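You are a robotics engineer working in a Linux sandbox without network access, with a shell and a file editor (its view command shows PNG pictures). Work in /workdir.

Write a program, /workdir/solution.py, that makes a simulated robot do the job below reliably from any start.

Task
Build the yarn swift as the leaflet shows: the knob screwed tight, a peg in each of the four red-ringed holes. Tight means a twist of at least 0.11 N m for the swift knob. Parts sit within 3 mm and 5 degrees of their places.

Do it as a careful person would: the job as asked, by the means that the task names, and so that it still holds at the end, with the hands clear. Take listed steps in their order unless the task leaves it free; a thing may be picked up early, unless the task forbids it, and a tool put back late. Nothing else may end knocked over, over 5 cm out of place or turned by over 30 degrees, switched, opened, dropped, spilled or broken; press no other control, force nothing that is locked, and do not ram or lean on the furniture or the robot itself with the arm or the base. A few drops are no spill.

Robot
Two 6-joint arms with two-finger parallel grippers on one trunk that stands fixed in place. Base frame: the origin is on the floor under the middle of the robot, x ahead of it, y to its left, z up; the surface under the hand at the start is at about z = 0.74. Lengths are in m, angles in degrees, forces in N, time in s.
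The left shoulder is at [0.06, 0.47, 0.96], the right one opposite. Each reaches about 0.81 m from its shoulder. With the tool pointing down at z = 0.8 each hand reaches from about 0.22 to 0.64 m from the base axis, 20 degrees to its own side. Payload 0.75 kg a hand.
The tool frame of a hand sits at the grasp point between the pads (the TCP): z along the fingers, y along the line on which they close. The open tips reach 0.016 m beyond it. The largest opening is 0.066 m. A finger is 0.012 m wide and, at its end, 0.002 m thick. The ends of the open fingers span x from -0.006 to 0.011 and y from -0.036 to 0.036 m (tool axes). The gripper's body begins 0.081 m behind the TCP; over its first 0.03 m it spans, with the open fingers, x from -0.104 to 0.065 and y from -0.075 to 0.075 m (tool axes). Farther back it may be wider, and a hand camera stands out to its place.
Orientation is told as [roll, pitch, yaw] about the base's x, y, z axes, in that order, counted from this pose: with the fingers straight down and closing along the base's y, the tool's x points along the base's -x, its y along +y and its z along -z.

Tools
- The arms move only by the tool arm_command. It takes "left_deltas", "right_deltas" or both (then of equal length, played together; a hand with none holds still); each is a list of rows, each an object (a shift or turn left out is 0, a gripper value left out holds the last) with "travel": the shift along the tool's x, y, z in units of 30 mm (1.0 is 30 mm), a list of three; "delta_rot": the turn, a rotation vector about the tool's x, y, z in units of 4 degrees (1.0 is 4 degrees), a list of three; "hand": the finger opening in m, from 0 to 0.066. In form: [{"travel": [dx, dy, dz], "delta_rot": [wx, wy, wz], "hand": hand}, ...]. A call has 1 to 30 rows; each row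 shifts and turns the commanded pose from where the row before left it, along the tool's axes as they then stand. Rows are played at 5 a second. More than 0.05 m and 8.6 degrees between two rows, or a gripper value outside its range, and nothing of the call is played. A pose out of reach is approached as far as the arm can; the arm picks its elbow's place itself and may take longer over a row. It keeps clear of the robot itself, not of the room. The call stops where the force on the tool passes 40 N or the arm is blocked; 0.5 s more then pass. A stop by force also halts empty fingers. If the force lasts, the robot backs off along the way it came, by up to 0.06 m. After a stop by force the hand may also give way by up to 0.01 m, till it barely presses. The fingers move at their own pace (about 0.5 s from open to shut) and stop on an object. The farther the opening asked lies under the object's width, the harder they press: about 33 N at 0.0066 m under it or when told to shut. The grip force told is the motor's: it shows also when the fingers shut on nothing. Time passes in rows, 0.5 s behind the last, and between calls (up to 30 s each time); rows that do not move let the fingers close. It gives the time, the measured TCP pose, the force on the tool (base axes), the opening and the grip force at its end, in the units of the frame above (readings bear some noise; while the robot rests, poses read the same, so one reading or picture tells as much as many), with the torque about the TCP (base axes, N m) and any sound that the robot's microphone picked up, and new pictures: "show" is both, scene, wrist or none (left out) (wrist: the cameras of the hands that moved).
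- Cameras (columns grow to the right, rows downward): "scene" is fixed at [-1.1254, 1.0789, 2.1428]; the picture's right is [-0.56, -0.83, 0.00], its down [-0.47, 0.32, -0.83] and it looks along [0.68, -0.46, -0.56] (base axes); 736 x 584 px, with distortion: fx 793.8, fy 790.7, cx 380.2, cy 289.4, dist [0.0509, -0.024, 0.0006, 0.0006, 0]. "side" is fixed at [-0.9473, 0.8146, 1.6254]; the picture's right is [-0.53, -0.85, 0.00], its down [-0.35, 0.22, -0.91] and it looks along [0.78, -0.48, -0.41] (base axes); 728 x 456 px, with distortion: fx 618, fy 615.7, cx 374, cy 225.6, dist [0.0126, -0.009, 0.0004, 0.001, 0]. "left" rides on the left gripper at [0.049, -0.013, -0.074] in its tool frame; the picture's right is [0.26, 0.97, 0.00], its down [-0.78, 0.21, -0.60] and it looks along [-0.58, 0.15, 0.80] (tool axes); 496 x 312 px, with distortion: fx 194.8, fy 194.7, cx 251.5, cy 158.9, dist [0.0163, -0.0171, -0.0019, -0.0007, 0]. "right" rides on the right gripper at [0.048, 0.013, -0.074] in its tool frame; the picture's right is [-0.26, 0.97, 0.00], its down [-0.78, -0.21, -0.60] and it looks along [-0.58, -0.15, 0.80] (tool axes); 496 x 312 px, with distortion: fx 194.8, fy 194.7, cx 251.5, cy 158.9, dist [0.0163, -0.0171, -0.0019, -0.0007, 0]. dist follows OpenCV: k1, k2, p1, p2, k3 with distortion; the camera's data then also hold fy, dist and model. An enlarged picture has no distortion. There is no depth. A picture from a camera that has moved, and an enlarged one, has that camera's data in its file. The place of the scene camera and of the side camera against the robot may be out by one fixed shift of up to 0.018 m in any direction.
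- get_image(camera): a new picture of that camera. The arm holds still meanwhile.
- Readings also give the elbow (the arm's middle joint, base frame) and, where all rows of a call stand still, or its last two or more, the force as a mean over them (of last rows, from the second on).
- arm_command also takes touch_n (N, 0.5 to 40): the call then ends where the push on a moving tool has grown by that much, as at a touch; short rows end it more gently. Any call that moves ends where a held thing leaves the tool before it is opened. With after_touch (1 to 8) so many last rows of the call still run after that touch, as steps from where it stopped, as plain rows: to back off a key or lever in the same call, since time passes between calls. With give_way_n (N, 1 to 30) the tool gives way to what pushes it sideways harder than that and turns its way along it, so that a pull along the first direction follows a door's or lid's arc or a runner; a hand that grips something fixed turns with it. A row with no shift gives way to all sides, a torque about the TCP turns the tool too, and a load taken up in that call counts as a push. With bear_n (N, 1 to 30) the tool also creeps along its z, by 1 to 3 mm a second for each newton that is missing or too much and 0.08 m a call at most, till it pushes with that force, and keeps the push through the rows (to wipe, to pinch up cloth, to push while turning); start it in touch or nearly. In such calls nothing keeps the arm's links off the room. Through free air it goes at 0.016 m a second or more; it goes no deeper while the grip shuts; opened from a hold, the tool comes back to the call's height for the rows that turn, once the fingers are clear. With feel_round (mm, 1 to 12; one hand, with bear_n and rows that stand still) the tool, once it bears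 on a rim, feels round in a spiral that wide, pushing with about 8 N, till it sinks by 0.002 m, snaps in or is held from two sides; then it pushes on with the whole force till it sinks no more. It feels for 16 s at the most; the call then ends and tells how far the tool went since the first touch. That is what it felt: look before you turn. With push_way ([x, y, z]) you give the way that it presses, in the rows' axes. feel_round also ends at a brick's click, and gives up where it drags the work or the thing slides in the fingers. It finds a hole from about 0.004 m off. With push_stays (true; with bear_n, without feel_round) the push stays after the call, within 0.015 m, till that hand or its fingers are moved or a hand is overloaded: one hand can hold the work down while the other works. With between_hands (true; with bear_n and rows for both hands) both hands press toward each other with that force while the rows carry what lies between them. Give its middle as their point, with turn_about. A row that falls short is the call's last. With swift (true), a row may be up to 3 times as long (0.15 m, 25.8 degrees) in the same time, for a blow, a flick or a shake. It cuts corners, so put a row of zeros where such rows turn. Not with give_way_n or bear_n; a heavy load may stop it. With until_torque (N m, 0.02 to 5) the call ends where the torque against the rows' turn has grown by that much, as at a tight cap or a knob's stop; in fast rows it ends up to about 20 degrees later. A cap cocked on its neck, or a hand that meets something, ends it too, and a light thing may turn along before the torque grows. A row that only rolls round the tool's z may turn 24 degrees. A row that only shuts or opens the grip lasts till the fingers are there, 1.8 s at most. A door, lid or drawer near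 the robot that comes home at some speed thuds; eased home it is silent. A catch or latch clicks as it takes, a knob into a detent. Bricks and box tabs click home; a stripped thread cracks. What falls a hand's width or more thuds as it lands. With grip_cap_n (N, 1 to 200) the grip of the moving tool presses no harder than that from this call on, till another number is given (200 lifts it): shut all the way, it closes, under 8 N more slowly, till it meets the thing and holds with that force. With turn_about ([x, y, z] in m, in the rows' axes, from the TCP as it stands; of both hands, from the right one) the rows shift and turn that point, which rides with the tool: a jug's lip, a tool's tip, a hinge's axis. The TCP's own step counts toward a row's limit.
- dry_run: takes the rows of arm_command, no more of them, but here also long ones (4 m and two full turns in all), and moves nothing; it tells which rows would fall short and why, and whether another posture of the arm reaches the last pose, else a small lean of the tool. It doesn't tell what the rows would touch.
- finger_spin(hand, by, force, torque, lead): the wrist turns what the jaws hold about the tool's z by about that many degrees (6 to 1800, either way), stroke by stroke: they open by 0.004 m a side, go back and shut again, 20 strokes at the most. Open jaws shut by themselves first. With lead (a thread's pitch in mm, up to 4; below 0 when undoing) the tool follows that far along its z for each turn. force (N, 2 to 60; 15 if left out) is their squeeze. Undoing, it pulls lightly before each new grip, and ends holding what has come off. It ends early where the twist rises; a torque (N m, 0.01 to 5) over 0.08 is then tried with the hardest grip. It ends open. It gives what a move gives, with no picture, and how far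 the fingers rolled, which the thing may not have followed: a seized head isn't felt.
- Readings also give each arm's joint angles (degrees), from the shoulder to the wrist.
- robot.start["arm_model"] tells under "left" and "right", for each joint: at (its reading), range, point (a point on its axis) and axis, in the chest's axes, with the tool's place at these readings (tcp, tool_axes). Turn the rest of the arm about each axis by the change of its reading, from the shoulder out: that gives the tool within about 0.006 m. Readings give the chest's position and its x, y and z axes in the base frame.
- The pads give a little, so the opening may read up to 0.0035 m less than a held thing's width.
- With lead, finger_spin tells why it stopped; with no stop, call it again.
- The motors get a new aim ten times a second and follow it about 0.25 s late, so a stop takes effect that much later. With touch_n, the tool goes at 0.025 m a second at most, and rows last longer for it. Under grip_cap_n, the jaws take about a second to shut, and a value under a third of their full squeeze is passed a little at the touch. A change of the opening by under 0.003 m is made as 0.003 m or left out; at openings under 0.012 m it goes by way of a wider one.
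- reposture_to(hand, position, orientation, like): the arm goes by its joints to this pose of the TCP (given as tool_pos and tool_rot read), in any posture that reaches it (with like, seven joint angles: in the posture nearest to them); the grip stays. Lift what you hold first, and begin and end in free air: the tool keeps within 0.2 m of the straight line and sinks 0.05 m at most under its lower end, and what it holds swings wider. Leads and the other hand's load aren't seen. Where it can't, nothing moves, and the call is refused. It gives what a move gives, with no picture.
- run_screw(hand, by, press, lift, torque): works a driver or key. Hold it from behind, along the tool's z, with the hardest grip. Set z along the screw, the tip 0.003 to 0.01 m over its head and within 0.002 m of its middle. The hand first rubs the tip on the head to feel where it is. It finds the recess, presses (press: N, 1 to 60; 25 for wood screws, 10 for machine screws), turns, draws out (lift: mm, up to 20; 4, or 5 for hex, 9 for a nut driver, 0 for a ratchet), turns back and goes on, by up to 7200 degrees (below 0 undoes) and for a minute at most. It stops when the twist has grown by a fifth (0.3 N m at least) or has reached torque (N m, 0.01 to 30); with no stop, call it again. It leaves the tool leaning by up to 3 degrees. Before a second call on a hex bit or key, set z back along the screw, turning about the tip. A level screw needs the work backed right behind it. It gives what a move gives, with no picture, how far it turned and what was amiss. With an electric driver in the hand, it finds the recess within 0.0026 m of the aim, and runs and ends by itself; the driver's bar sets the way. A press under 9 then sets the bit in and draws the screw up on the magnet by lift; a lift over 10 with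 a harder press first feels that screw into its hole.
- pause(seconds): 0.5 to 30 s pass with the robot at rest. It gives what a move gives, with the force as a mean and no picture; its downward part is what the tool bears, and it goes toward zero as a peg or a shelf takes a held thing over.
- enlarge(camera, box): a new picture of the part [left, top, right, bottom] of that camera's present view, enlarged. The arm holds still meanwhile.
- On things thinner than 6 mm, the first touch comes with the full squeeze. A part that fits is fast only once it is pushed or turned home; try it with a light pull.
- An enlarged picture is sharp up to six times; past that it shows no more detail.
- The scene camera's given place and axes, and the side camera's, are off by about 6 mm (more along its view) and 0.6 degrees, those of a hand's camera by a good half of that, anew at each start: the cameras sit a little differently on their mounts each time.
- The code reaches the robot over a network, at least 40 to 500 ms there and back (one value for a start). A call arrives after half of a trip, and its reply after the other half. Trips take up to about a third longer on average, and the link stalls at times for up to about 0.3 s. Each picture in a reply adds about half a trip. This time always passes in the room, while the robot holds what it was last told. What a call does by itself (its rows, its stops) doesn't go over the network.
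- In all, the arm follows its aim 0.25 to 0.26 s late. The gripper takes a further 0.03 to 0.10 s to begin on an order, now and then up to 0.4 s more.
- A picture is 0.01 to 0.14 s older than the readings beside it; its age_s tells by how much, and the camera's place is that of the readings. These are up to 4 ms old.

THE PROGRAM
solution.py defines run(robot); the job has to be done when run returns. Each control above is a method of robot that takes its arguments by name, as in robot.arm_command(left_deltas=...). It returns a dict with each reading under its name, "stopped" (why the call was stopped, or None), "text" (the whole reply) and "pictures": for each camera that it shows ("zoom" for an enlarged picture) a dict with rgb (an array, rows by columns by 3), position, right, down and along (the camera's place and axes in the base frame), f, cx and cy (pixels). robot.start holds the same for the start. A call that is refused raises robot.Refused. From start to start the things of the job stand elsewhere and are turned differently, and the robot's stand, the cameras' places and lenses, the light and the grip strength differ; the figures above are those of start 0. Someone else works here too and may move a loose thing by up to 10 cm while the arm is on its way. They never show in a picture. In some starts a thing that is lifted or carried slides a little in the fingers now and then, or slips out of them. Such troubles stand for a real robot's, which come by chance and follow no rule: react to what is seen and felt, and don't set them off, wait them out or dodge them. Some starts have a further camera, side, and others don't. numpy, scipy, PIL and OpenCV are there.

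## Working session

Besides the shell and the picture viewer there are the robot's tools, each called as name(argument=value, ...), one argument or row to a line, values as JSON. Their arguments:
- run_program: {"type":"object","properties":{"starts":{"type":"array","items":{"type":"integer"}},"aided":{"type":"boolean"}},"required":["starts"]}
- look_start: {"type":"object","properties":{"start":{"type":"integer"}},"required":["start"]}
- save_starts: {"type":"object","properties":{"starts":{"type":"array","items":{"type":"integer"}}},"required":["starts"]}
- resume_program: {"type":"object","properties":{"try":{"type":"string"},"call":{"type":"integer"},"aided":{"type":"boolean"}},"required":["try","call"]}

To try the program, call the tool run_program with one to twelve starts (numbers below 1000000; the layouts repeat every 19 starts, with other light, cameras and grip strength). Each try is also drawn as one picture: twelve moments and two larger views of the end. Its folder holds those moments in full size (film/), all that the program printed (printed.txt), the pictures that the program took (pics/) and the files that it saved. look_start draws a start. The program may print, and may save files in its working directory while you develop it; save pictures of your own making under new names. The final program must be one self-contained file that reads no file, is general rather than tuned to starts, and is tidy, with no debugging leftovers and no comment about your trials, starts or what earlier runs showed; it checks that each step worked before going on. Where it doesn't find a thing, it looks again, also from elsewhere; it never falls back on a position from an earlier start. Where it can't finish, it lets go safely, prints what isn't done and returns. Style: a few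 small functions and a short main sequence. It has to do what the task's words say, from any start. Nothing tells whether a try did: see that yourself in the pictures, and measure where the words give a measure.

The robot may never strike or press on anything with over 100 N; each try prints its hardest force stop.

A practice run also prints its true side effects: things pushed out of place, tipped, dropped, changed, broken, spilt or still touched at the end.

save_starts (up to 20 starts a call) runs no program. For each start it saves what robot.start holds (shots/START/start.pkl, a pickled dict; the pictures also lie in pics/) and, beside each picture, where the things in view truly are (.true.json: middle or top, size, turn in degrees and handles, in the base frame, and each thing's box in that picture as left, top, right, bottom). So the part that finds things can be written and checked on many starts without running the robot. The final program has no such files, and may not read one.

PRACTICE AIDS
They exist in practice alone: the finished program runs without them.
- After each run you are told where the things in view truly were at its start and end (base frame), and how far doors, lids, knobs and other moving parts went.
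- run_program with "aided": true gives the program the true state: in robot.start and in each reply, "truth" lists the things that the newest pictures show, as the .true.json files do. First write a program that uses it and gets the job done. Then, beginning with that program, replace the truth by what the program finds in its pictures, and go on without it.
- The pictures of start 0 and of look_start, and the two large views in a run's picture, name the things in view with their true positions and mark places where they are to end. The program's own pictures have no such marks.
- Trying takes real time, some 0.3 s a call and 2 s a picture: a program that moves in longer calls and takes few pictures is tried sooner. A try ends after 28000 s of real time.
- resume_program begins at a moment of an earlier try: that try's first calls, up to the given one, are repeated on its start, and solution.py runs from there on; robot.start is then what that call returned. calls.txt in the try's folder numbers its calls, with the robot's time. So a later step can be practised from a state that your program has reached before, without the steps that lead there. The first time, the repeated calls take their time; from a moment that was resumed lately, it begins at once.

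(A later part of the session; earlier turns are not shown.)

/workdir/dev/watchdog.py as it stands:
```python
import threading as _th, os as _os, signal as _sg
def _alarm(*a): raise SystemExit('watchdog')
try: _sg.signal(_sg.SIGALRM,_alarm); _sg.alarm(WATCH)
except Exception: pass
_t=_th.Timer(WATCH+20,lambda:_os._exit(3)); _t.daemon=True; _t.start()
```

```bash
cd /workdir; cat dev/core.py
```

```text
"""Builds the yarn swift: collar, pale arm, dark arm, knob, four pegs."""
from itertools import product

import cv2
import numpy as np
from scipy.optimize import least_squares
from scipy.spatial.transform import Rotation

BENCH = 0.74
DEG = np.pi / 180
OPEN = 0.066
REACH = 0.578           # shoulder to wrist, a little short of a straight arm
HAND = 0.2              # wrist to grasp point
JOINTS = [0, 1, 3, 4, 5, 6]
WIGGLE = np.sin(np.outer(np.arange(1, 25) * np.pi / 12, (2, 3, 0)))
LIFT = np.radians([0, -1.9, -0.85, 0, 0.25, 0])     # how far the command leads the joints on the way up


class Trouble(Exception):
    """A step could not be done."""


# ---------------------------------------------------------------- geometry

def frame(pos=(0, 0, 0), turn=(0, 0, 0)):
    T = np.eye(4)
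    T[:3, :3], T[:3, 3] = cv2.Rodrigues(np.array(turn, float))[0], pos
    return T


def upright(pos=(0, 0, 0), yaw=0.0):
    return frame(pos, (0, 0, yaw))


def pointing(pos, yaw, lean=0.0):
    """Tool pose with the fingers down, leaning towards the direction `yaw`."""
    return upright(pos, yaw) @ frame(turn=(0, -lean, 0)) @ np.diag([-1., 1, -1, 1])


def between(A, B):
    """Shift and rotation vector that take pose A to pose B, in A's axes."""
    D = np.linalg.inv(A) @ B
    sine = (D[[2, 0, 1], [1, 2, 0]] - D[[1, 2, 0], [2, 0, 1]]) / 2
    angle = np.arctan2(np.linalg.norm(sine), (np.trace(D) - 2) / 2)
    return np.r_[D[:3, 3], sine / np.sinc(angle / np.pi)]


def place(T, points):
    return np.asarray(points) @ T[..., :3, :3].swapaxes(-1, -2) + T[..., None, :3, 3]


def unit(v):
    return v / (np.linalg.norm(v, axis=-1, keepdims=True) + 1e-12)


def heading(T):
    return np.arctan2(-T[0, 1], T[1, 1])


def wrap(angle, period=2 * np.pi):
    return (angle + period / 2) % period - period / 2


def grid(span, step):
    """Level shifts that cover a square of half-width `span`."""
    marks = np.arange(-round(span / step), round(span / step) + 1) * step
    return np.array([(x, y, 0) for x in marks for y in marks])


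def raised(T, height):
    return frame((0, 0, height)) @ T


# ------------------------------------------------------------------ vision

def ring(radius, z, x=0.0, count=48):
    a = np.arange(count) * 2 * np.pi / count
    return np.c_[x + radius * np.cos(a), radius * np.sin(a), np.full(count, z)]


def block(low, high, radius=0.0):
    """Corner points of a box with rounded edges."""
    low, high = np.array(low), np.array(high)
    signs, ball = np.array(list(product((-1, 1), repeat=3))), unit(np.array(list(product(range(3), repeat=3))[1:]))
    return np.unique((signs[:, None] * ((high - low) / 2 + radius * (ball - 1))).reshape(-1, 3), axis=0) + (low + high) / 2


def ramp(value, zero, one):
    return np.clip((value - zero) / (one - zero), 0, 1)


class Shape:
    """A part as the camera sees it: its colour, convex solids, and the rims of holes and such."""

    def __init__(self, name, tint, solids, marks=(), width=0.0, sway=0):
        self.name, self.tint, self.solids, self.marks = name, tint, solids, list(marks)
        self.width, self.sway = width, sway     # between the fingers; degrees that it may tip there

    def outline(self, eye, step, marks=True):
        """Points on the edges seen from `eye`, and the way into the material at each."""
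        loops = []
        for solid in self.solids:
            ahead = unit(np.clip(eye, solid.min(axis=0), solid.max(axis=0)) - eye)
            right = unit(np.cross(ahead, (0.3, 0.9, 0.01)))
            seen = (solid - eye) @ np.array([right, np.cross(right, ahead), ahead]).T
            loops.append(solid[cv2.convexHull(np.float32(seen[:, :2] / seen[:, 2:]), returnPoints=False)[:, 0]])
        cones = [unit(np.cross(eye - loop, np.roll(loop, -1, 0) - loop)) for loop in loops]
        points, ways = [], []
        for k, loop in enumerate(loops + marks * self.marks):
            sides = np.roll(loop, -1, 0) - loop
            ends = np.r_[0, np.cumsum(np.linalg.norm(sides, axis=1))]
            at = np.arange(step / 2, ends[-1], step)
            i = np.searchsorted(ends, at) - 1
            on = loop[i] + unit(sides[i]) * (at - ends[i])[:, None]
            bare = np.ones(len(on), bool)
            for cone in cones[:k] + cones[k + 1:] if k < len(cones) else []:
                bare &= ((on - eye) @ cone.T).min(axis=1) < 0
            points.append(on[bare])
            ways.append(unit(np.cross(eye - on, sides[i]))[bare])
        return np.vstack(points), np.vstack(ways)


def brown(light, red, blue):
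    return ramp(red, 0.0, 0.08) * ramp(light, -0.1, -0.35) * ramp(light, -1.9, -1.5)


def wooden(light, red, blue):
    return ramp(blue, 0.25, 0.1) * ramp(red, 0.12, 0.05) * ramp(light, -1.0, -0.6)


def white(light, red, blue):
    return ramp(blue, 0.1, 0.22) * ramp(light, -0.25, 0.05)


def black(light, red, blue):
    return ramp(light, -0.6, -1.0) * ramp(red, 0.05, -0.05)


def scarlet(light, red, blue):
    return ramp(red, 0.4, 0.8)


def turned(*profile):
    return np.vstack([ring(radius, z) for radius, z in profile])


HOLES = [ring(radius, 0.016, side * x) for side in (-1, 1)
         for radius, x in ((0.005, 0.11), (0.005, 0.15), (0.0105, 0.15), (0.005, 0.19))]
NOTCH = np.array([(0.0144, -0.014, 0.008), (0.0144, 0.014, 0.008), (0.0144, 0.014, 0.016), (0.0144, -0.014, 0.016)])
FOOT = Shape('foot', brown, [block((-x, -y, 0), (x, y, 0.022), 0.0045) for x, y in ((0.14, 0.02), (0.02, 0.14))])
COLLAR = Shape('collar', white, [turned((0.018, 0), (0.018, 0.02))], [ring(0.018, 0.02), ring(0.0049, 0.02)], 0.036)
PALE = Shape('pale arm', wooden, [block((x0, -0.014, 0), (x1, 0.014, z), 0.001) for x0, x1, z in (
    (-0.22, -0.0144, 0.016), (-0.02, 0.02, 0.008), (0.0144, 0.22, 0.016))], HOLES + [ring(0.0049, 0.008), NOTCH], 0.028, 12)
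DARK = Shape('dark arm', brown, [block((-0.22, -0.014, 0), (0.22, 0.014, 0.016), 0.001)], HOLES + [ring(0.0049, 0.016)], 0.028, 12)
KNOB = Shape('knob', black, [turned((0.0154, 0), (0.0154, 0.02), (0.0137, 0.022))], [], 0.032)
PEG = Shape('peg', wooden, [turned((0.008, 0.014), (0.008, 0.082), (0.0062, 0.087)),
                            turned((0.0062, 0.087), (0.009, 0.094), (0.009, 0.1), (0.0038, 0.106))], [], 0.016, 4.5)
RINGS = Shape('red rings', scarlet, [place(upright(yaw=k * 90 * DEG), ring(0.0105, 0, 0.15)) for k in range(4)])
RING = Shape('red ring', scarlet, [ring(0.0105, 0)], [ring(0.007, 0), ring(0.005, 0)])


def fingers(opening):
    """Two convex solids that enclose the fingers, in the tool's frame."""
    finger = np.array([(-0.003, 0, 0.018), (0.008, 0, 0.018), (0.008, 0.002, 0.018), (0.016, 0.05, -0.042),
                       (0.021, 0.008, -0.06), (-0.03, 0.008, -0.06), (-0.03, 0.09, -0.06)])
    return [(finger + (0, opening / 2, 0)) * (1, side, 1) for side in (-1, 1)]


def camera_pose(picture):
    T = frame(picture['position'])
    T[:3, :3] = np.array([picture['right'], picture['down'], picture['along']]).T
    return T


class View:
    """An undistorted hand-camera picture, with the camera's and the tool's pose."""

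    def __init__(self, picture, joints, tool, camera, bench=None):
        self.joints, self.tool, self.camera = joints, tool, camera
        self.lens = np.array([[picture['f'], 0, picture['cx']],
                              [0, picture.get('fy', picture['f']), picture['cy']], [0, 0, 1]])
        self.rgb = cv2.undistort(picture['rgb'], self.lens, np.array(picture.get('dist', np.zeros(5))))
        self.free = np.ones(self.rgb.shape[:2], np.uint8)
        hsv = cv2.cvtColor(self.rgb, cv2.COLOR_RGB2HSV)
        self.bench = np.median(self.rgb[(hsv[..., 1] > 50) & (hsv[..., 2] > 70)], axis=0) if bench is None else bench

    def tint(self, shape):
        """How far each pixel has the shape's colour, judged against the bench."""
        r, g, b = np.moveaxis(np.log((cv2.GaussianBlur(self.rgb, (0, 0), 0.8) + 2.0) / self.bench), 2, 0)
        return shape.tint(g, r - g, b - g)

    def pixels(self, points):
        seen = place(np.linalg.inv(self.camera), points) @ self.lens.T
        return seen[..., :2] / np.maximum(seen[..., 2:], 1e-3)

    def hide(self, points):
        """Leaves out the part of the picture that a convex solid covers."""
        ahead = place(np.linalg.inv(self.camera), points)[:, 2] > 0.005
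        if ahead.any():
            hull = cv2.convexHull(self.pixels(points[ahead]).astype(np.int32))
            cv2.fillConvexPoly(self.free, hull, 0)

    def sample(self, image, pixels):
        """The image at these pixels; nan where it is hidden or outside."""
        image = np.where(self.free[..., None], np.atleast_3d(image), np.nan).astype(np.float32)
        u = pixels.reshape(len(pixels), -1, 2).astype(np.float32)
        return cv2.remap(image, u, None, cv2.INTER_LINEAR, borderValue=[np.nan] * 4).reshape(*pixels.shape[:-1], -1)

    def eye(self, T):
        return (np.linalg.inv(T) @ self.camera)[:3, 3]

    def search(self, shape, poses, shifts, step, by_colour=True):
        """Of all `poses` moved by all `shifts`, the one whose outline stands out best, and its score (0 to 1)."""
        image, best = self.tint(shape) if by_colour else np.log(self.rgb + 10.0), (-1.0, None)
        for T in poses:
            points, ways = shape.outline(self.eye(T), 2 * step, not by_colour)
            inner, outer = (self.sample(image, self.pixels(place(T, points + side * step * ways) + shifts[:, None]))
                            for side in (1, -1))
            contrast = (inner - outer)[..., 0] if by_colour else np.tanh(4 * np.linalg.norm(inner - outer, axis=2))
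            scores = np.nan_to_num(contrast).mean(axis=1)
            if scores.max() > best[0]:
                best = (scores.max(), frame(shifts[scores.argmax()]) @ T)
        return best

    def edges(self, shape, T, window, tint=None):
        """Outline points that have an edge within `window` pixels: point, edge pixel, edge normal."""
        eye = self.eye(T)
        points, ways = shape.outline(eye, 1.5 * np.linalg.norm(eye) / self.lens[0, 0], tint is None)
        at = self.pixels(place(T, points))
        along = unit(self.pixels(place(T, points + 1e-4 * np.cross(ways, eye - points))) - at)
        normal = along[:, ::-1] * (1, -1)
        normal *= np.sign(((self.pixels(place(T, points + 1e-4 * ways)) - at) * normal).sum(1))[:, None]
        steps = np.arange(-window - 3, window + 3.1, 0.5)
        grid = at[:, None, None] + steps[:, None, None] * normal[:, None, None] + [[-1], [0], [1]] * along[:, None, None]
        colour = np.log(self.sample(self.rgb, grid).mean(axis=2) + 10)
        slope = np.nan_to_num(np.linalg.norm(colour[:, 4:-8] - colour[:, 8:-4], axis=2))
        before, here, after = slope[:, :-2], slope[:, 1:-1], slope[:, 2:]
        strength = here * (here >= before) * (here > after) * (before * after > 0)
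        if tint is not None:
            inside = self.sample(tint, grid).mean(axis=(2, 3))
            strength *= (inside[:, 13:-1] * (1 - inside[:, 1:-13]) > 0.3)
        found = (strength.max(axis=1) > 0.06) & np.isfinite(colour[:, len(steps) // 2, 0])
        pick = np.arange(len(at)), (strength * np.exp(-(steps[7:-7] / window) ** 2)).argmax(axis=1)
        offset = steps[7:][pick[1]] + 0.25 * (before - after)[pick] / np.minimum((before - 2 * here + after)[pick], -1e-6)
        return points[found], (at + offset[:, None] * normal)[found], normal[found]

    def fit(self, shape, start, slack, windows=(6, 4, 3, 2, 2), by_colour=False):
        """Pulls the outline onto the picture's edges; `slack` is how far `start` may be out, along and about its axes.

        Returns the pose and the share of the outline in view that lies on an edge."""
        x, slack, tint = np.zeros(6), np.array(slack, float), self.tint(shape) if by_colour else None

        def misses(x):
            return ((self.pixels(place(start @ frame(x[:3], x[3:]), points)) - pixels) * normal).sum(axis=1)

        for window in windows:
            points, pixels, normal = self.edges(shape, start @ frame(x[:3], x[3:]), window, tint)
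            for _ in range(4):
                miss = misses(x)
                slopes = np.array([misses(x + 1e-6 * e) - miss for e in np.eye(6)]) / 1e-6
                weighted = slopes / (1 + (4 * miss / window) ** 2)
                x -= np.linalg.solve(weighted @ slopes.T + np.diag(slack ** -2), weighted @ miss + x / slack ** 2)
        T = start @ frame(x[:3], x[3:])
        outline = shape.outline(self.eye(T), 1.5 * np.linalg.norm(self.eye(T)) / self.lens[0, 0], not by_colour)[0]
        in_view = np.isfinite(self.sample(self.free, self.pixels(place(T, outline)))).sum()
        return T, (np.abs(misses(x)) < 0.6).sum() / max(in_view, len(outline) / 5)


# -------------------------------------------------------------------- arms

class Arm:
    """One arm. Poses are true ones: the readings corrected by the calibrated joint offsets."""

    def __init__(self, robot, side):
        self.robot, self.side, self.sign = robot, side, 1 if side == 'right' else -1
        model, chest = robot.start['arm_model'][side], np.array(robot.start['chest position'])
        self.zero = np.radians(model['at'])[JOINTS]
        self.points, self.axes = np.array(model['point'])[JOINTS] + chest, unit(np.array(model['axis'])[JOINTS])
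        self.home = frame(model['tcp'] + chest, cv2.Rodrigues(np.array(model['tool_axes']).T)[0][:, 0])
        self.shoulder = self.points[1]
        self.offsets, self.sightings = np.zeros(6), []
        self.reply, self.aim, self.bench = robot.start, None, None
        self.told_mount = np.linalg.inv(self.reading()) @ camera_pose(robot.start['pictures'][side])
        self.mount = self.told_mount

    def forward(self, q):
        """Tool pose at the joint angles q, and its derivative in the tool's axes."""
        T, axes, points = np.eye(4), [], []
        for axis, point, angle in zip(self.axes, self.points, q - self.zero):
            axes.append(T[:3, :3] @ axis)
            points.append(T[:3, :3] @ point + T[:3, 3])
            T = T @ frame(point, axis * angle) @ frame(-point)
        T = T @ self.home
        return T, np.c_[np.cross(axes, T[:3, 3] - points) @ T[:3, :3], axes @ T[:3, :3]].T

    def inverse(self, T):
        bearing = self.bearing(T[:3, 3] - HAND * T[:3, 2])
        q = np.array([self.sign * bearing, 0.5, 1.3, 0, 1.3, wrap(self.sign * (bearing - heading(T)))])
        for _ in range(30):
            here, slopes = self.forward(q)
            miss = between(here, T)
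            if np.abs(miss).max() < 1e-7:
                return q
            q = q + np.clip(np.linalg.solve(slopes, miss), -0.4, 0.4)
        raise Trouble(f'the {self.side} arm cannot reach {np.round(T[:3, 3], 2)}')

    def bearing(self, point):
        return np.arctan2(point[1] - self.shoulder[1], point[0] - self.shoulder[0])

    def reaches(self, T):
        return np.linalg.norm(T[:3, 3] - HAND * T[:3, 2] - self.shoulder) < REACH

    def reading(self):
        roll, pitch, yaw = np.radians(self.reply[self.side + '_tool_rot'])
        return (upright(self.reply[self.side + '_tool_pos'], yaw) @ frame(turn=(0, pitch, 0))
                @ frame(turn=(roll, 0, 0)) @ pointing((0, 0, 0), 0))

    def pose(self):
        return self.forward(self.inverse(self.reading()) + self.offsets)[0]

    def commanded(self):
        return self.forward(self.aim + self.offsets)[0]

    def push(self):
        return self.reply[self.side + '_force'][2]

    def opening(self):
        return self.reply[self.side + '_opening']

    def reposture(self, q):
        """Goes to the joint angles q, which also sets the commanded pose anew."""
        T, like = self.forward(q)[0], np.zeros(7)
        like[JOINTS] = np.degrees(q)
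        angles = Rotation.from_matrix((T @ pointing((0, 0, 0), 0))[:3, :3]).as_euler('xyz', degrees=True)
        self.reply = self.robot.reposture_to(hand=self.side, position=T[:3, 3].tolist(),
                                             orientation=angles.tolist(), like=like.tolist())
        self.aim = q

    def park(self):
        self.reposture(self.inverse(pointing((0.3, -0.55 * self.sign, 1.02), 0)))

    def play(self, path, hand=None):
        """Commands the joint angles in `path`, one row each, and lets the arm come to rest."""
        poses = [self.forward(q)[0] for q in [self.aim, *path]]
        steps = [between(a, b) for a, b in zip(poses, poses[1:])] + [np.zeros(6)] * 2
        rows = [{'travel': (s[:3] / 0.03).tolist(), 'delta_rot': (s[3:] / (4 * DEG)).tolist()} for s in steps]
        if hand is not None:
            rows[0]['hand'] = hand
        for i in range(0, len(rows), 30):
            self.reply = self.robot.arm_command(**{self.side + '_deltas': rows[i:i + 30]})
            if self.reply['stopped']:
                self.aim = self.inverse(self.reading())
                raise Trouble(f'the {self.side} arm stopped: {self.reply["stopped"]}')
        self.aim = [self.aim, *path][-1]

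    def go(self, *goals, step=0.025, hand=None):
        """Moves through the goals on straight lines, `step` metres a row."""
        path = [self.aim]
        for goal in goals:
            q0, q1 = path[-1], self.inverse(goal) - self.offsets
            p0, p1 = self.forward(q0)[0][:3, 3], self.forward(q1)[0][:3, 3]
            turn = np.abs(q1 - q0)[[0, 3, 4, 5]].sum()
            count = int(max(np.linalg.norm(p1 - p0), 0.2 * turn) / step) + 1
            for share in np.arange(1, count + 1) / count:
                T = self.forward(q0 + share * (q1 - q0))[0]
                T[:3, 3] = p0 + share * (p1 - p0)
                path.append(self.inverse(T))
        self.play(path[1:], hand)

    def within_reach(self, T):
        """T, drawn level towards the shoulder as far as need be."""
        wrist = T[:3, 3] - HAND * T[:3, 2] - self.shoulder
        excess = np.linalg.norm(wrist[:2]) - np.sqrt(REACH ** 2 - wrist[2] ** 2)
        return frame(-max(excess, 0) * unit(wrist * (1, 1, 0))) @ T

    def travel(self, *goals, height=0.94, hand=None):
        """Goes to the last goal by way of the others, crossing at `height` or above."""
        high = [raised(T, max(height - T[2, 3], 0)) for T in (self.commanded(), *goals)]
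        self.go(*map(self.within_reach, high), goals[-1], hand=hand)

    def rise(self, height):
        """Lifts straight up, having first taken up the joints' friction."""
        self.play([self.inverse(self.reading()) + LIFT])
        self.go(raised(self.commanded(), height), step=0.006)

    def lower(self, goal, held=np.eye(4), mouth=0.0, care=0.0005, wiggles=0, push=3.0, home=0.003):
        """Sinks the hand's load onto `goal`, steering by the readings, and returns the height that is left.

        It is lined up to within `care` before it passes the height `mouth`. Where it bears
        `push` newtons while still more than `home` too high, it is wiggled, ever wider."""
        aim, free, patience = between(goal, self.commanded() @ held), [2.0], 14
        widths = list(np.linspace(0.003, 0.006, wiggles))
        for _ in range(80):
            off, figure = between(goal, self.pose() @ held), np.zeros((1, 3))
            gap, miss = off[2] - mouth, np.linalg.norm(off[:2])
            blocked = gap < 0.016 and self.push() > max(np.median(free), 2) + push
            if off[2] < 0.0005 or blocked and (off[2] < home or not widths):
                break
            if blocked:
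                figure = widths.pop(0) * WIGGLE
            elif gap > 0 and len(widths) == wiggles:
                free.append(self.push())
                aim -= off * (0.7, 0.7, 0, 0.4, 0.4, 0.5)
                if miss > care + 0.1 * max(gap - 0.003, 0) and patience:
                    patience -= 1
                    aim[:2] -= 0.0003 * unit(off[:2])
                else:
                    aim[2] -= np.clip(gap / 4, 0.002, 0.012)
            else:
                aim[2] -= 0.002
            self.play([self.inverse(goal @ frame(aim[:3] + shift, aim[3:]) @ np.linalg.inv(held)) - self.offsets
                       for shift in figure])
        return off[2]

    def look(self):
        picture = self.robot.get_image(camera=self.side)['pictures'][self.side]
        q = self.inverse(camera_pose(picture) @ np.linalg.inv(self.told_mount))
        tool = self.forward(q + self.offsets)[0]
        view = View(picture, q, tool, tool @ self.mount, self.bench)
        self.bench = view.bench
        for finger in fingers(self.opening()):
            view.hide(place(tool, finger))
        return view

    def look_at(self, point, distance, swing=0.0, lean=0.0):
        """Brings `point` into the free upper part of the picture, leaning further where it must, and looks."""
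        sight = distance * unit(np.array([-0.3, -0.1 * self.sign, 0.95])) + self.mount[:3, 3]
        for extra in np.arange(0, 50, 3) * DEG:
            T = pointing(point, self.bearing(point), lean + extra) @ upright(yaw=swing) @ frame(-sight)
            if self.reaches(T):
                break
        self.travel(T, height=T[2, 3])
        return self.look()

    def calibrate(self):
        """Finds the joint offsets and the camera's mount that explain all sightings of the foot."""
        def unpack(x):
            return x[:6], self.told_mount @ frame(x[6:9], x[9:12]), upright((x[12], x[13], BENCH), x[14])

        def misses(x):
            offsets, mount, foot = unpack(x)
            each = [between(foot, self.forward(q + offsets)[0] @ mount @ seen) for q, seen in self.sightings]
            return np.r_[(np.array(each) / [5e-4, 5e-4, 1e-3, 0.008, 0.008, 0.004]).ravel(),
                         x[:12] / ([0.04] * 3 + [0.07] * 3 + [0.005] * 3 + [0.008] * 3),
                         between(told, self.forward(first + offsets)[0])[:3] / 0.005]

        first, seen = self.sightings[0]
        told = self.forward(first)[0]
        foot = told @ self.told_mount @ seen
        solved = least_squares(misses, np.r_[np.zeros(12), foot[:2, 3], heading(foot)], loss='soft_l1', x_scale=0.01)
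        self.offsets, self.mount, foot = unpack(solved.x)
        return foot, solved
```

```bash
cd /workdir; cat dev/main.py dev/x3.py dev/tools.py dev/build.sh
```

```text
# ------------------------------------------------------------------- steps

WORK = upright((0.418, -0.03, BENCH), 45 * DEG)     # where both hands reach and the swift turns clear of everything
LYING = (0.01, 0.01, 0.002, 0.004, 0.004, 0.05)
LOOSE = (0.02, 0.02, 0.02, 0.1, 0.1, 0.1)
IN_HAND = (0.004, 0.002, 0.003, 0.005, 0.01, 0.005)
SPINDLE, TOP = 0.07, 0.058                          # above the bench: the spindle's tip, the top of the fitted arms
HAND_BOXES = np.array([(-0.008, 0.012, 0.006, 0.0, 0.018), (-0.02, 0.02, 0.02, -0.035, 0.0),
                       (-0.03, 0.03, 0.03, -0.081, -0.035), (0.03, 0.067, 0.01, -0.1, -0.063),
                       (-0.04, 0.04, 0.05, -0.2, -0.081), (-0.104, 0.067, 0.05, -0.2, -0.105)])


def turns(T, degrees):
    return [T @ upright(yaw=angle * DEG) for angle in degrees]


def facing(T, yaw, period):
    """T turned by a whole number of periods so that it heads nearest to `yaw`."""
    return upright(T[:3, 3], yaw + wrap(heading(T) - yaw, period))


def sight_foot(arm, view, poses, shifts, step):
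    score, T = view.search(FOOT, poses, shifts, step)
    T, share = view.fit(FOOT, T, LOOSE, (12, 8, 6, 4, 3, 2, 2), by_colour=True)
    log('foot', round(score, 2), round(share, 2), desc(T))
    if score > 0.25 and share > 0.5:
        arm.sightings.append((view.joints, np.linalg.inv(view.camera) @ T))
        return True


def survey(arm, lookouts):
    """Finds the foot and calibrates the arm on it, looking from many sides."""
    arm.sightings = []
    for point in lookouts:
        if sight_foot(arm, arm.look_at(point, 0.34), turns(upright(point), range(0, 90, 5)), grid(0.18, 0.012), 0.012):
            break
    else:
        raise Trouble('the foot is not in sight')
    foot, solved = arm.calibrate()
    for distance, swing, lean in ((0.26, 0, 0), (0.2, 60, 0), (0.28, 90, 15), (0.19, 0, 0),
                                  (0.2, -60, 0), (0.28, -90, 15), (0.3, -30, 25), (0.19, 20, 28)):
        view = arm.look_at(foot[:3, 3], distance, swing * DEG, lean * DEG)
        sight_foot(arm, view, turns(foot, range(-9, 10, 3)), grid(0.04, 0.008), 0.008)
        foot, solved = arm.calibrate()
    log('CAL', arm.side, desc(foot), np.degrees(arm.offsets), solved.x[6:9] * 1000, np.degrees(solved.x[9:12]), round(solved.cost, 1), len(arm.sightings))
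    return foot


def locate_foot(view, near, span=0.012):
    score, T = view.search(FOOT, turns(near, range(-int(span * 300), int(span * 300) + 1, 3)), grid(span, 0.004), 0.005)
    T, share = view.fit(FOOT, T, LYING, by_colour=True)
    log('foot at', round(score, 2), round(share, 2), desc(T))
    if share < 0.25:
        raise Trouble('the foot is not where it was')
    return upright(T[:3, 3], heading(T))


def draw_foot(arm, foot):
    """Slides the foot to the work spot by one of its legs."""
    for _ in range(4):
        foot = facing(foot, arm.bearing(foot[:3, 3]), 90 * DEG)
        goal = facing(WORK, heading(foot), 90 * DEG)
        if (np.abs(foot - goal)[:2, 3] < (0.005, 0.008)).all() and abs(heading(foot) - heading(goal)) < 6 * DEG:
            return foot
        grips = [pointing((-0.045 - lean / 1000, 0, 0.026), 0, lean * DEG) for lean in range(0, 45, 3)]
        grip = next((g for g in grips if all(arm.reaches(raised(T @ g, 0.03)) for T in (foot, goal))), grips[-1])
        arm.travel(raised(foot @ grip, 0.04), height=0.87, hand=OPEN)
        arm.lower(foot, np.linalg.inv(grip), care=0.003, mouth=0.02)
        arm.play([], hand=0.0)
        if abs(arm.opening() - 0.04) > 0.004:
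            raise Trouble('the foot is not in the hand')
        held = np.linalg.inv(arm.pose()) @ foot
        arm.go(raised(goal, 0.005) @ np.linalg.inv(held), step=0.008)
        for _ in range(2):
            off = between(goal, arm.pose() @ held) * (1, 1, 0, 0, 0, 1)
            arm.go(arm.commanded() @ held @ frame(-off[:3], -off[3:]) @ np.linalg.inv(held), step=0.004)
        arm.play([], hand=OPEN)
        arm.rise(0.03)
        foot = locate_foot(arm.look_at(WORK[:3, 3], 0.24), goal, 0.04)
    return foot


def clearance(tool, opening, obstacles):
    """How near the hand comes to the obstacle points."""
    x, y, z = place(np.linalg.inv(tool), obstacles).T[:, :, None]
    back, front, side, top, bottom = HAND_BOXES.T
    return np.linalg.norm([x - np.clip(x, back, front), np.maximum(np.abs(y) - side - opening / 2, 0),
                           z - np.clip(z, top, bottom)], axis=0).min()


def choose_grip(arm, point, yaw, leans, opening, obstacles):
    """The tool pose at `point` that keeps clear of the obstacles and heads nearest to `yaw`."""
    def merit(T):
        return (min(clearance(T, opening, obstacles), 0.007) - 0.001 * abs(heading(T) - yaw) - 0.003 * (1 + T[2, 2])
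                - (not arm.reaches(raised(T, 0.04))))

    return max((pointing(point, arm.bearing(point) + swing * DEG, lean * DEG)
                for swing in range(-130, 131, 10) for lean in leans), key=merit)


def in_hand(view, shape, held):
    """Where the part lies in the tool's frame; it is then left out of the view."""
    pads = view.tool @ frame((0.004, 0, 0.01))
    poses = [pads @ frame(turn=(0, angle * DEG, 0)) @ np.linalg.inv(pads) @ view.tool @ held
             for angle in np.arange(-shape.sway, shape.sway + 1, 1.5)]
    score, T = view.search(shape, poses, grid(0.005, 0.00125)[:, [0, 2, 1]] @ view.tool[:3, :3].T, 0.001, by_colour=False)
    T, share = view.fit(shape, T, (0.004, 0.002, 0.003, 0.005, 0.0005 + 0.002 * shape.sway, 0.005), (5, 3, 2, 2))
    d = between(view.tool @ held, T); log('held', shape.name, round(score, 2), round(share, 2), d[:3] * 1000, np.degrees(d[3:]), mm(np.linalg.inv(view.tool) @ T)); PICS[-1]['held'] = (shape.name, T, view.tool @ held)
    for solid in shape.solids:
        view.hide(place(T, solid + 0.001 * unit(solid - solid.mean(axis=0))))
    slide, sight = between(T, view.tool @ held)[0], view.eye(T) - (0, 0, 0.012)
    if shape in (PALE, DARK) and abs(slide) < 0.003:
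        T = T @ frame(sight * slide / sight[0])
    return np.linalg.inv(view.tool) @ T


def locate(view, shape, near, span=0.012, turn=0):
    """Where a part stands that is known to within `span` metres and `turn` degrees."""
    score, T = view.search(shape, turns(near, np.arange(-turn, turn + 0.1, 0.5)), grid(span, 0.002), 0.002, by_colour=False)
    T, share = view.fit(shape, T, (0.005, 0.005, 0.003, 0.004, 0.004, 0.02))
    log('lying', shape.name, round(score, 2), round(share, 2), desc(T)); PICS[-1]['lying'] = (shape.name, T, near)
    return upright(T[:3, 3], heading(T))


def take(arm, shape, part, grip, height=0.94):
    """Grips the part, with the tool at `grip` in its frame, and lifts it. Returns its pose in the tool's frame."""
    arm.travel(raised(part @ grip, 0.06), height=height, hand=shape.width + 0.016)
    seen = locate(arm.look(), shape, part)
    if shape not in (PALE, DARK):
        part = seen
    arm.lower(part, np.linalg.inv(grip), mouth=0.012, care=0.001)
    arm.play([], hand=0.0)
    if abs(arm.opening() + 0.0013 - shape.width) > 0.003:
        raise Trouble(f'the {shape.name} is not in the hand')
    held = in_hand(arm.look(), shape, np.linalg.inv(arm.pose()) @ part)
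    arm.rise(0.035)
    return in_hand(arm.look(), shape, held)


def seat(arm, shape, held, goal, aim_at, mouth, hover, **feel):
    """Lines the held part up over `goal`, as `aim_at` finds it in the picture, and lowers it home."""
    for nudge in (0, -0.0015, 0.0015):
        arm.go(raised(goal, hover) @ np.linalg.inv(held), step=0.012)
        view = arm.look()
        held = in_hand(view, shape, held)
        goal = aim_at(view); PICS[-1]['goal'] = goal
        left = arm.lower(goal @ frame((nudge, 0, 0)), held, mouth, **{'wiggles': 6, **feel})
        log('SEAT', shape.name, 'nudge', nudge, 'left', round(left * 1000, 1), 'off', between(goal, arm.pose() @ held)[:2] * 1000, 'F', arm.push()); after = in_hand(arm.look(), shape, held)
        if left < feel.get('home', 0.003):
            return held
        held = after
        arm.rise(hover - left - 0.01)
    raise Trouble(f'the {shape.name} does not go in')


def release(arm, width):
    arm.play([], hand=min(width + 0.014, OPEN))
    arm.rise(0.05)


def put_on_spindle(arm, shape, held, foot, yaw, height, mouth, *via, aim_at=None, **feel):
    goal, hover = upright(foot[:3, 3] + (0, 0, height), yaw), SPINDLE - height + 0.022
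    arm.travel(*via, raised(goal, hover + 0.008) @ np.linalg.inv(held), height=0.89)
    return seat(arm, shape, held, goal, aim_at or (lambda view: upright(locate_foot(view, foot)[:3, 3] + (0, 0, height), yaw)), mouth, hover, **feel)


def swift_angle(arm, foot):
    view = arm.look_at(foot[:3, 3] + (-0.05, -0.06, TOP), 0.33)
    score, T = view.search(RINGS, turns(raised(foot, TOP), np.arange(0, 90, 0.5)), grid(0.004, 0.002), 0.0015)
    log('swift', round(score, 2), desc(T))
    return heading(T)


def turn_swift(arm, foot, start, end):
    """Turns the swift with the open fingers astride one of its arms."""
    def fork(angle):
        point = place(upright(foot[:3, 3], angle), (0.11, 0, TOP + 0.005))[0]
        return pointing(point, arm.bearing(point), 7 * DEG) @ upright(yaw=wrap(arm.bearing(point) - angle - np.pi))

    arm.travel(raised(fork(start), 0.04), hand=0.05)
    arm.lower(fork(start) @ pointing((0, 0, 0), 0), pointing((0, 0, 0), 0), mouth=0.012, care=0.002)
    arm.play([], hand=0.034)
    arm.go(*map(fork, np.linspace(start, end + 0.045 * np.sign(end - start), 10)), step=0.008)
    release(arm, 0.04)


def locate_ring(view, near):
    score, T = view.search(RING, [near], grid(0.03, 0.0015), 0.0012)
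    T, share = view.fit(RING, T, (0.005, 0.005, 0.0005, 0.002, 0.002, 0.002), (4, 3, 2, 2))
    log('ring', round(score, 2), round(share, 2), desc(T)); PICS[-1]['lying'] = (RING.name, T, near)
    return upright(T[:3, 3], heading(near))
def tpose(t): return upright((*t['centre'][:2], t['foot_top_z'][0]), t.get('yaw', 0) * DEG)
def obstacles(robot, foot, skip):
    pts = [place(foot, np.array([(a, b, 0.018) for a in np.arange(-0.14, 0.141, 0.01) for b in (-0.02, 0.02)] + [(b, a, 0.018) for a in np.arange(-0.14, 0.141, 0.01) for b in (-0.02, 0.02)]))]
    for name, r, h in (('yarn peg', 0.009, 0.106), ('swift knob', 0.016, 0.022), ('bearing collar', 0.018, 0.02)):
        for t in truth(robot, name):
            if np.linalg.norm(tpose(t)[:2, 3] - skip[:2, 3]) > 0.02: pts += [place(tpose(t), ring(r, z, count=12)) for z in np.arange(h, 0, -0.01)]
    return np.vstack(pts)
def take_small(robot, arm, shape, name, foot, width, leans):
    part = tpose(truth(robot, name)[0]); TAG[0] = shape.name
    view = arm.look_at(part[:3, 3], 0.28)
    score, part = view.search(shape, [part], grid(0.012, 0.002), 0.002, by_colour=False)
    tool = choose_grip(arm, part[:3, 3] + (0, 0, 0.0225), arm.bearing(part[:3, 3]), leans, width + 0.016, obstacles(robot, foot, part))
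    log('grip', desc(tool))
    part = upright(part[:3, 3], heading(tool)); return take(arm, shape, part, np.linalg.inv(part) @ tool)
def run(robot):
    try: work(robot)
    except Trouble as t: print('TROUBLE', t); log('TROUBLE', t)
    finally: dump()
def work(robot):
    L, R = Arm(robot, 'left'), Arm(robot, 'right')
    R.park(); L.park(); TAG[0] = 'foot'
    foot = survey(L, np.array([(0.43, 0.06, BENCH), (0.35, 0.1, BENCH), (0.54, 0.0, BENCH), (0.54, 0.12, BENCH)]))
    TAG[0] = 'draw'; footL = draw_foot(L, foot)
    L.travel(L.within_reach(raised(L.commanded(), 0.05))); L.park(); TAG[0] = 'foot'
    foot = survey(R, [footL[:3, 3]])
    TAG[0] = 'scanR'
    R.travel(R.within_reach(raised(R.commanded(), 0.15)))
    for x, y, swing in ((0.44, -0.2, -60), (0.44, -0.3, -60), (0.44, -0.4, -70)): R.look_at(np.array([x, y, BENCH]), 0.36, swing * DEG, 0)
    held = take_small(robot, R, COLLAR, 'bearing collar', foot, 0.036, (0, 10, 20))
    put_on_spindle(R, COLLAR, held, foot, R.bearing(foot[:3, 3]), 0.022, 0.036)
    release(R, 0.036); R.look()
    knob = take_small(robot, R, KNOB, 'swift knob', foot, 0.032, (0,))
    R.travel(R.within_reach(raised(R.commanded(), 0.15))); R.park()
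    TAG[0] = 'scanL'
    for x, y in ((0.5, 0.32), (0.5, 0.44)): L.look_at(np.array([x, y, BENCH]), 0.38, 80 * DEG, 0)
    for shape, name, yaw, mouth in ((PALE, 'pale swift arm', 0, 0.016), (DARK, 'dark swift arm', -90 * DEG, 0.008)):
        part = facing(tpose(truth(robot, name)[0]), 0, np.pi); TAG[0] = name[:4]
        part = locate(L.look_at(part[:3, 3], 0.2), shape, part, 0.012, 1)
        held = take(L, shape, part, pointing((-0.025, 0, 0.0215), 0, 17 * DEG), 0.88)
        via = pointing((0.39, part[1, 3], 0.88), 0, 15 * DEG), pointing((0.39, 0.12, 0.88), 0, 15 * DEG)
        put_on_spindle(L, shape, held, footL, yaw, 0.042, mouth, *via, aim_at=None if shape is PALE else lambda view: locate(view, PALE, lying, 0.006, 2) @ upright(yaw=yaw))
        release(L, 0.028); L.look()
        L.play([], hand=OPEN); lying = locate(L.look_at(WORK[:3, 3] + (0, 0, 0.05), 0.25), shape, upright(footL[:3, 3] + (0, 0, 0.042), yaw), 0.006, 5)
    L.park(); TAG[0] = 'knob'
    put_on_spindle(R, KNOB, knob, foot, R.bearing(foot[:3, 3]), 0.058, 0.012, home=0.02)
    for _ in range(3):
        R.reply = r = robot.finger_spin(hand='right', by=1800, force=15, torque=0.16, lead=1)
        log('SPIN', desc(R.pose()), r['stopped'], {k: v for k, v in r.items() if not k.startswith(('left', 'right', 'chest', 'text', 'pic', 'truth'))}, r['text'][:400].replace('\n', ' | ')); R.look()
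        if r['stopped']: break
    R.aim = R.inverse(R.reading()); R.play([], hand=0.05); R.rise(0.06); R.reposture(R.inverse(pointing((0.35, -0.15, 0.98), 0)))
    R.play([], hand=OPEN); TAG[0] = 'swift'
    foot = locate_foot(R.look_at(WORK[:3, 3], 0.3), foot, 0.03)
    spot = heading(facing(foot, -135 * DEG, 90 * DEG))
    for k, t in enumerate(sorted(truth(robot, 'yarn peg'), key=lambda t: t['centre'][0])):
        TAG[0] = 'swift'; R.play([], hand=OPEN)
        angle = swift_angle(R, foot); want = spot + (k > 0) * 90 * DEG
        turn_swift(R, foot, want + wrap(angle - want, 90 * DEG), spot)
        TAG[0] = 'peg'; part = tpose(t)
        R.travel(pointing(part[:3, 3] + (0, -0.1, 0.2), 90 * DEG, 15 * DEG), hand=OPEN); R.look()
        tool = choose_grip(R, part[:3, 3] + (0, 0, 0.06), 90 * DEG, (15,), 0.03, obstacles(robot, foot, part)); log('grip', desc(tool))
        part = upright(part[:3, 3], heading(tool)); held = take(R, PEG, part, np.linalg.inv(part) @ tool)
        ring0 = upright(place(upright(foot[:3, 3], spot), (0.15, 0, TOP))[0], spot + np.pi)
        goal = raised(ring0, -0.014)
        R.travel(raised(goal, 0.06) @ np.linalg.inv(held))
        seat(R, PEG, held, goal, lambda view: raised(locate_ring(view, ring0), -0.014), 0.014, 0.05, push=5)
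        release(R, 0.016); R.look()
    R.travel(R.within_reach(raised(R.commanded(), 0.1)), hand=OPEN); R.look_at(WORK[:3, 3], 0.35); R.park()


# ---- dev only
import pickle, time
np.set_printoptions(precision=2, suppress=True, linewidth=220)
LOG = open('log.txt', 'w'); PICS = []; REC = []
def log(*a): print(*a, file=LOG, flush=True)
def dump(): pickle.dump(PICS, open('pics.pkl', 'wb')); pickle.dump(REC, open('rec.pkl', 'wb'))
def mm(T): return np.round(T[:3, 3] * 1000, 1)
def desc(T): return f'{mm(T)} yaw {heading(T) / DEG:.1f} tilt {np.degrees(T[:2, 2] * np.sign(T[2, 2])).round(1)}'
TAG = ['']
_look = Arm.look
def look(self):
    v = _look(self); PICS.append(dict(tag=TAG[0], side=self.side, rgb=v.rgb.astype(np.uint8), lens=v.lens, joints=v.joints, tool=v.tool, camera=v.camera, opening=self.opening(), mount=self.mount, bench=self.bench, offsets=self.offsets)); return v
Arm.look = look
_play = Arm.play
def play(self, path, *a, **k):
    _play(self, path, *a, **k); r = self.reply; s = self.side; cmd = self.forward(self.aim + self.offsets)[0]; T = self.pose(); dq = np.degrees(self.aim - self.inverse(self.reading()))
    REC.append(dict(side=s, aim=self.aim, q=self.inverse(self.reading()), t=r['t'], force=r[s + '_force'], tag=TAG[0], jr=np.array(r[s + '_joint angles'])[JOINTS], T=T, cmd=cmd))
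    log('  ', s[0], len(path), r['t'], 'at', desc(T), 'lag', np.round((T - cmd)[:3, 3] * 1000, 1), dq.round(1), 'F', r[s + '_force'], 'open', r[s + '_opening'], r['stopped'] or '', 'SHORT' if 'out of reach' in r['text'] else '')
Arm.play = play
def truth(robot, name): return [t for t in robot.start.get('truth', []) if t['name'] == name]
#!/bin/bash
# build.sh secs file... -> solution.py
cd /workdir; W=$1; shift; (echo "WATCH=$W"; cat dev/watchdog.py; for f in "$@"; do cat dev/$f.py; done) > solution.py
```

run_program(
  starts=[14,16],
  aided=true,
)

```text
start 14: the program ran to its end; ended at 1237 s after 625 calls; force stops 1, the hardest at 40 N; side effects: swift peg1 on the floor; swift peg3 is still touched; picture: runs/014_start14/film.png
truly, at the start (base frame, m): swift foot middle [0.501, 0.08, 0.775], turned 167.0 degrees; bearing collar middle [0.451, -0.319, 0.756], turned 63.0 degrees; pale swift arm middle [0.57, 0.406, 0.754], turned -12.0 degrees; dark swift arm middle [0.583, 0.47, 0.754], turned -12.0 degrees; yarn peg middle [0.436, -0.396, 0.803], turned -86.0 degrees; yarn peg middle [0.496, -0.392, 0.803], turned -86.0 degrees; yarn peg middle [0.556, -0.388, 0.803], turned -86.0 degrees; yarn peg middle [0.615, -0.384, 0.803], turned -86.0 degrees; swift knob middle [0.515, -0.333, 0.757], turned -149.0 degrees; peg tray middle [0.523, -0.355, 0.752], turned -86.0 degrees
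truly, at the end (base frame, m): swift foot middle [0.417, -0.023, 0.775], turned 134.0 degrees; bearing collar middle [0.417, -0.023, 0.772], turned -9.0 degrees; pale swift arm middle [0.416, -0.022, 0.79], turned 137.0 degrees; dark swift arm middle [0.416, -0.022, 0.79], turned 46.0 degrees; yarn peg middle [0.527, -0.124, 0.837], turned -2.0 degrees; yarn peg middle [-0.155, -0.581, 0.008], turned -68.0 degrees; yarn peg middle [0.306, 0.079, 0.837], turned 149.0 degrees; yarn peg middle [0.626, -0.387, 0.804], turned -86.0 degrees; swift knob middle [0.417, -0.023, 0.815], turned 99.0 degrees; peg tray middle [0.525, -0.355, 0.752], turned -86.0 degrees; pink napkin middle [0.455, 0.781, 0.76], its own corners [[0.452, 0.769, 0.74], [0.441, 0.727, 0.741], [0.515, 0.724, 0.741], [0.478, 0.856, 0.741]], 20% lying open; long tray middle [0.577, 0.438, 0.745], turned -102.0 degrees
TROUBLE the right arm stopped: stopped in row 3 (right hand): the force on the tool passed its limit at 40 N (the readings are from after the stop); the commanded pose is now the measured one

start 16: the program ran to its end; ended at 333 s after 172 calls; force stops 0; side effects: none; picture: runs/014_start16/film.png
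truly, at the start (base frame, m): swift foot middle [0.49, 0.005, 0.775], turned 92.0 degrees; bearing collar middle [0.481, -0.321, 0.756], turned 113.0 degrees; pale swift arm middle [0.55, 0.309, 0.754], turned 5.0 degrees; dark swift arm middle [0.544, 0.374, 0.754], turned 5.0 degrees; yarn peg middle [0.395, -0.412, 0.803], turned -93.0 degrees; yarn peg middle [0.455, -0.415, 0.803], turned -93.0 degrees; yarn peg middle [0.515, -0.418, 0.803], turned -93.0 degrees; yarn peg middle [0.575, -0.42, 0.803], turned -93.0 degrees; swift knob middle [0.368, -0.222, 0.751], turned -80.0 degrees; peg tray middle [0.486, -0.381, 0.752], turned -93.0 degrees
truly, at the end (base frame, m): swift foot middle [0.415, -0.033, 0.775], turned 134.0 degrees; bearing collar middle [0.415, -0.034, 0.772], turned 144.0 degrees; pale swift arm middle [0.55, 0.309, 0.754], turned 5.0 degrees; dark swift arm middle [0.544, 0.374, 0.754], turned 5.0 degrees; yarn peg middle [0.395, -0.412, 0.803], turned -93.0 degrees; yarn peg middle [0.455, -0.415, 0.803], turned -93.0 degrees; yarn peg middle [0.515, -0.418, 0.803], turned -93.0 degrees; yarn peg middle [0.575, -0.42, 0.803], turned -93.0 degrees; swift knob middle [0.381, -0.161, 0.751], turned -81.0 degrees; peg tray middle [0.486, -0.381, 0.752], turned -93.0 degrees; pink napkin middle [0.405, 0.731, 0.76], its own corners [[0.402, 0.719, 0.74], [0.391, 0.677, 0.741], [0.465, 0.674, 0.741], [0.428, 0.806, 0.741]], 20% lying open; yellow napkin middle [0.595, 0.688, 0.754], its own corners [[0.655, 0.779, 0.752], [0.606, 0.724, 0.741], [0.524, 0.578, 0.742], [0.568, 0.753, 0.741]], 29% lying open; long tray middle [0.547, 0.342, 0.745], turned -85.0 degrees
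TROUBLE the knob is not in the hand
```

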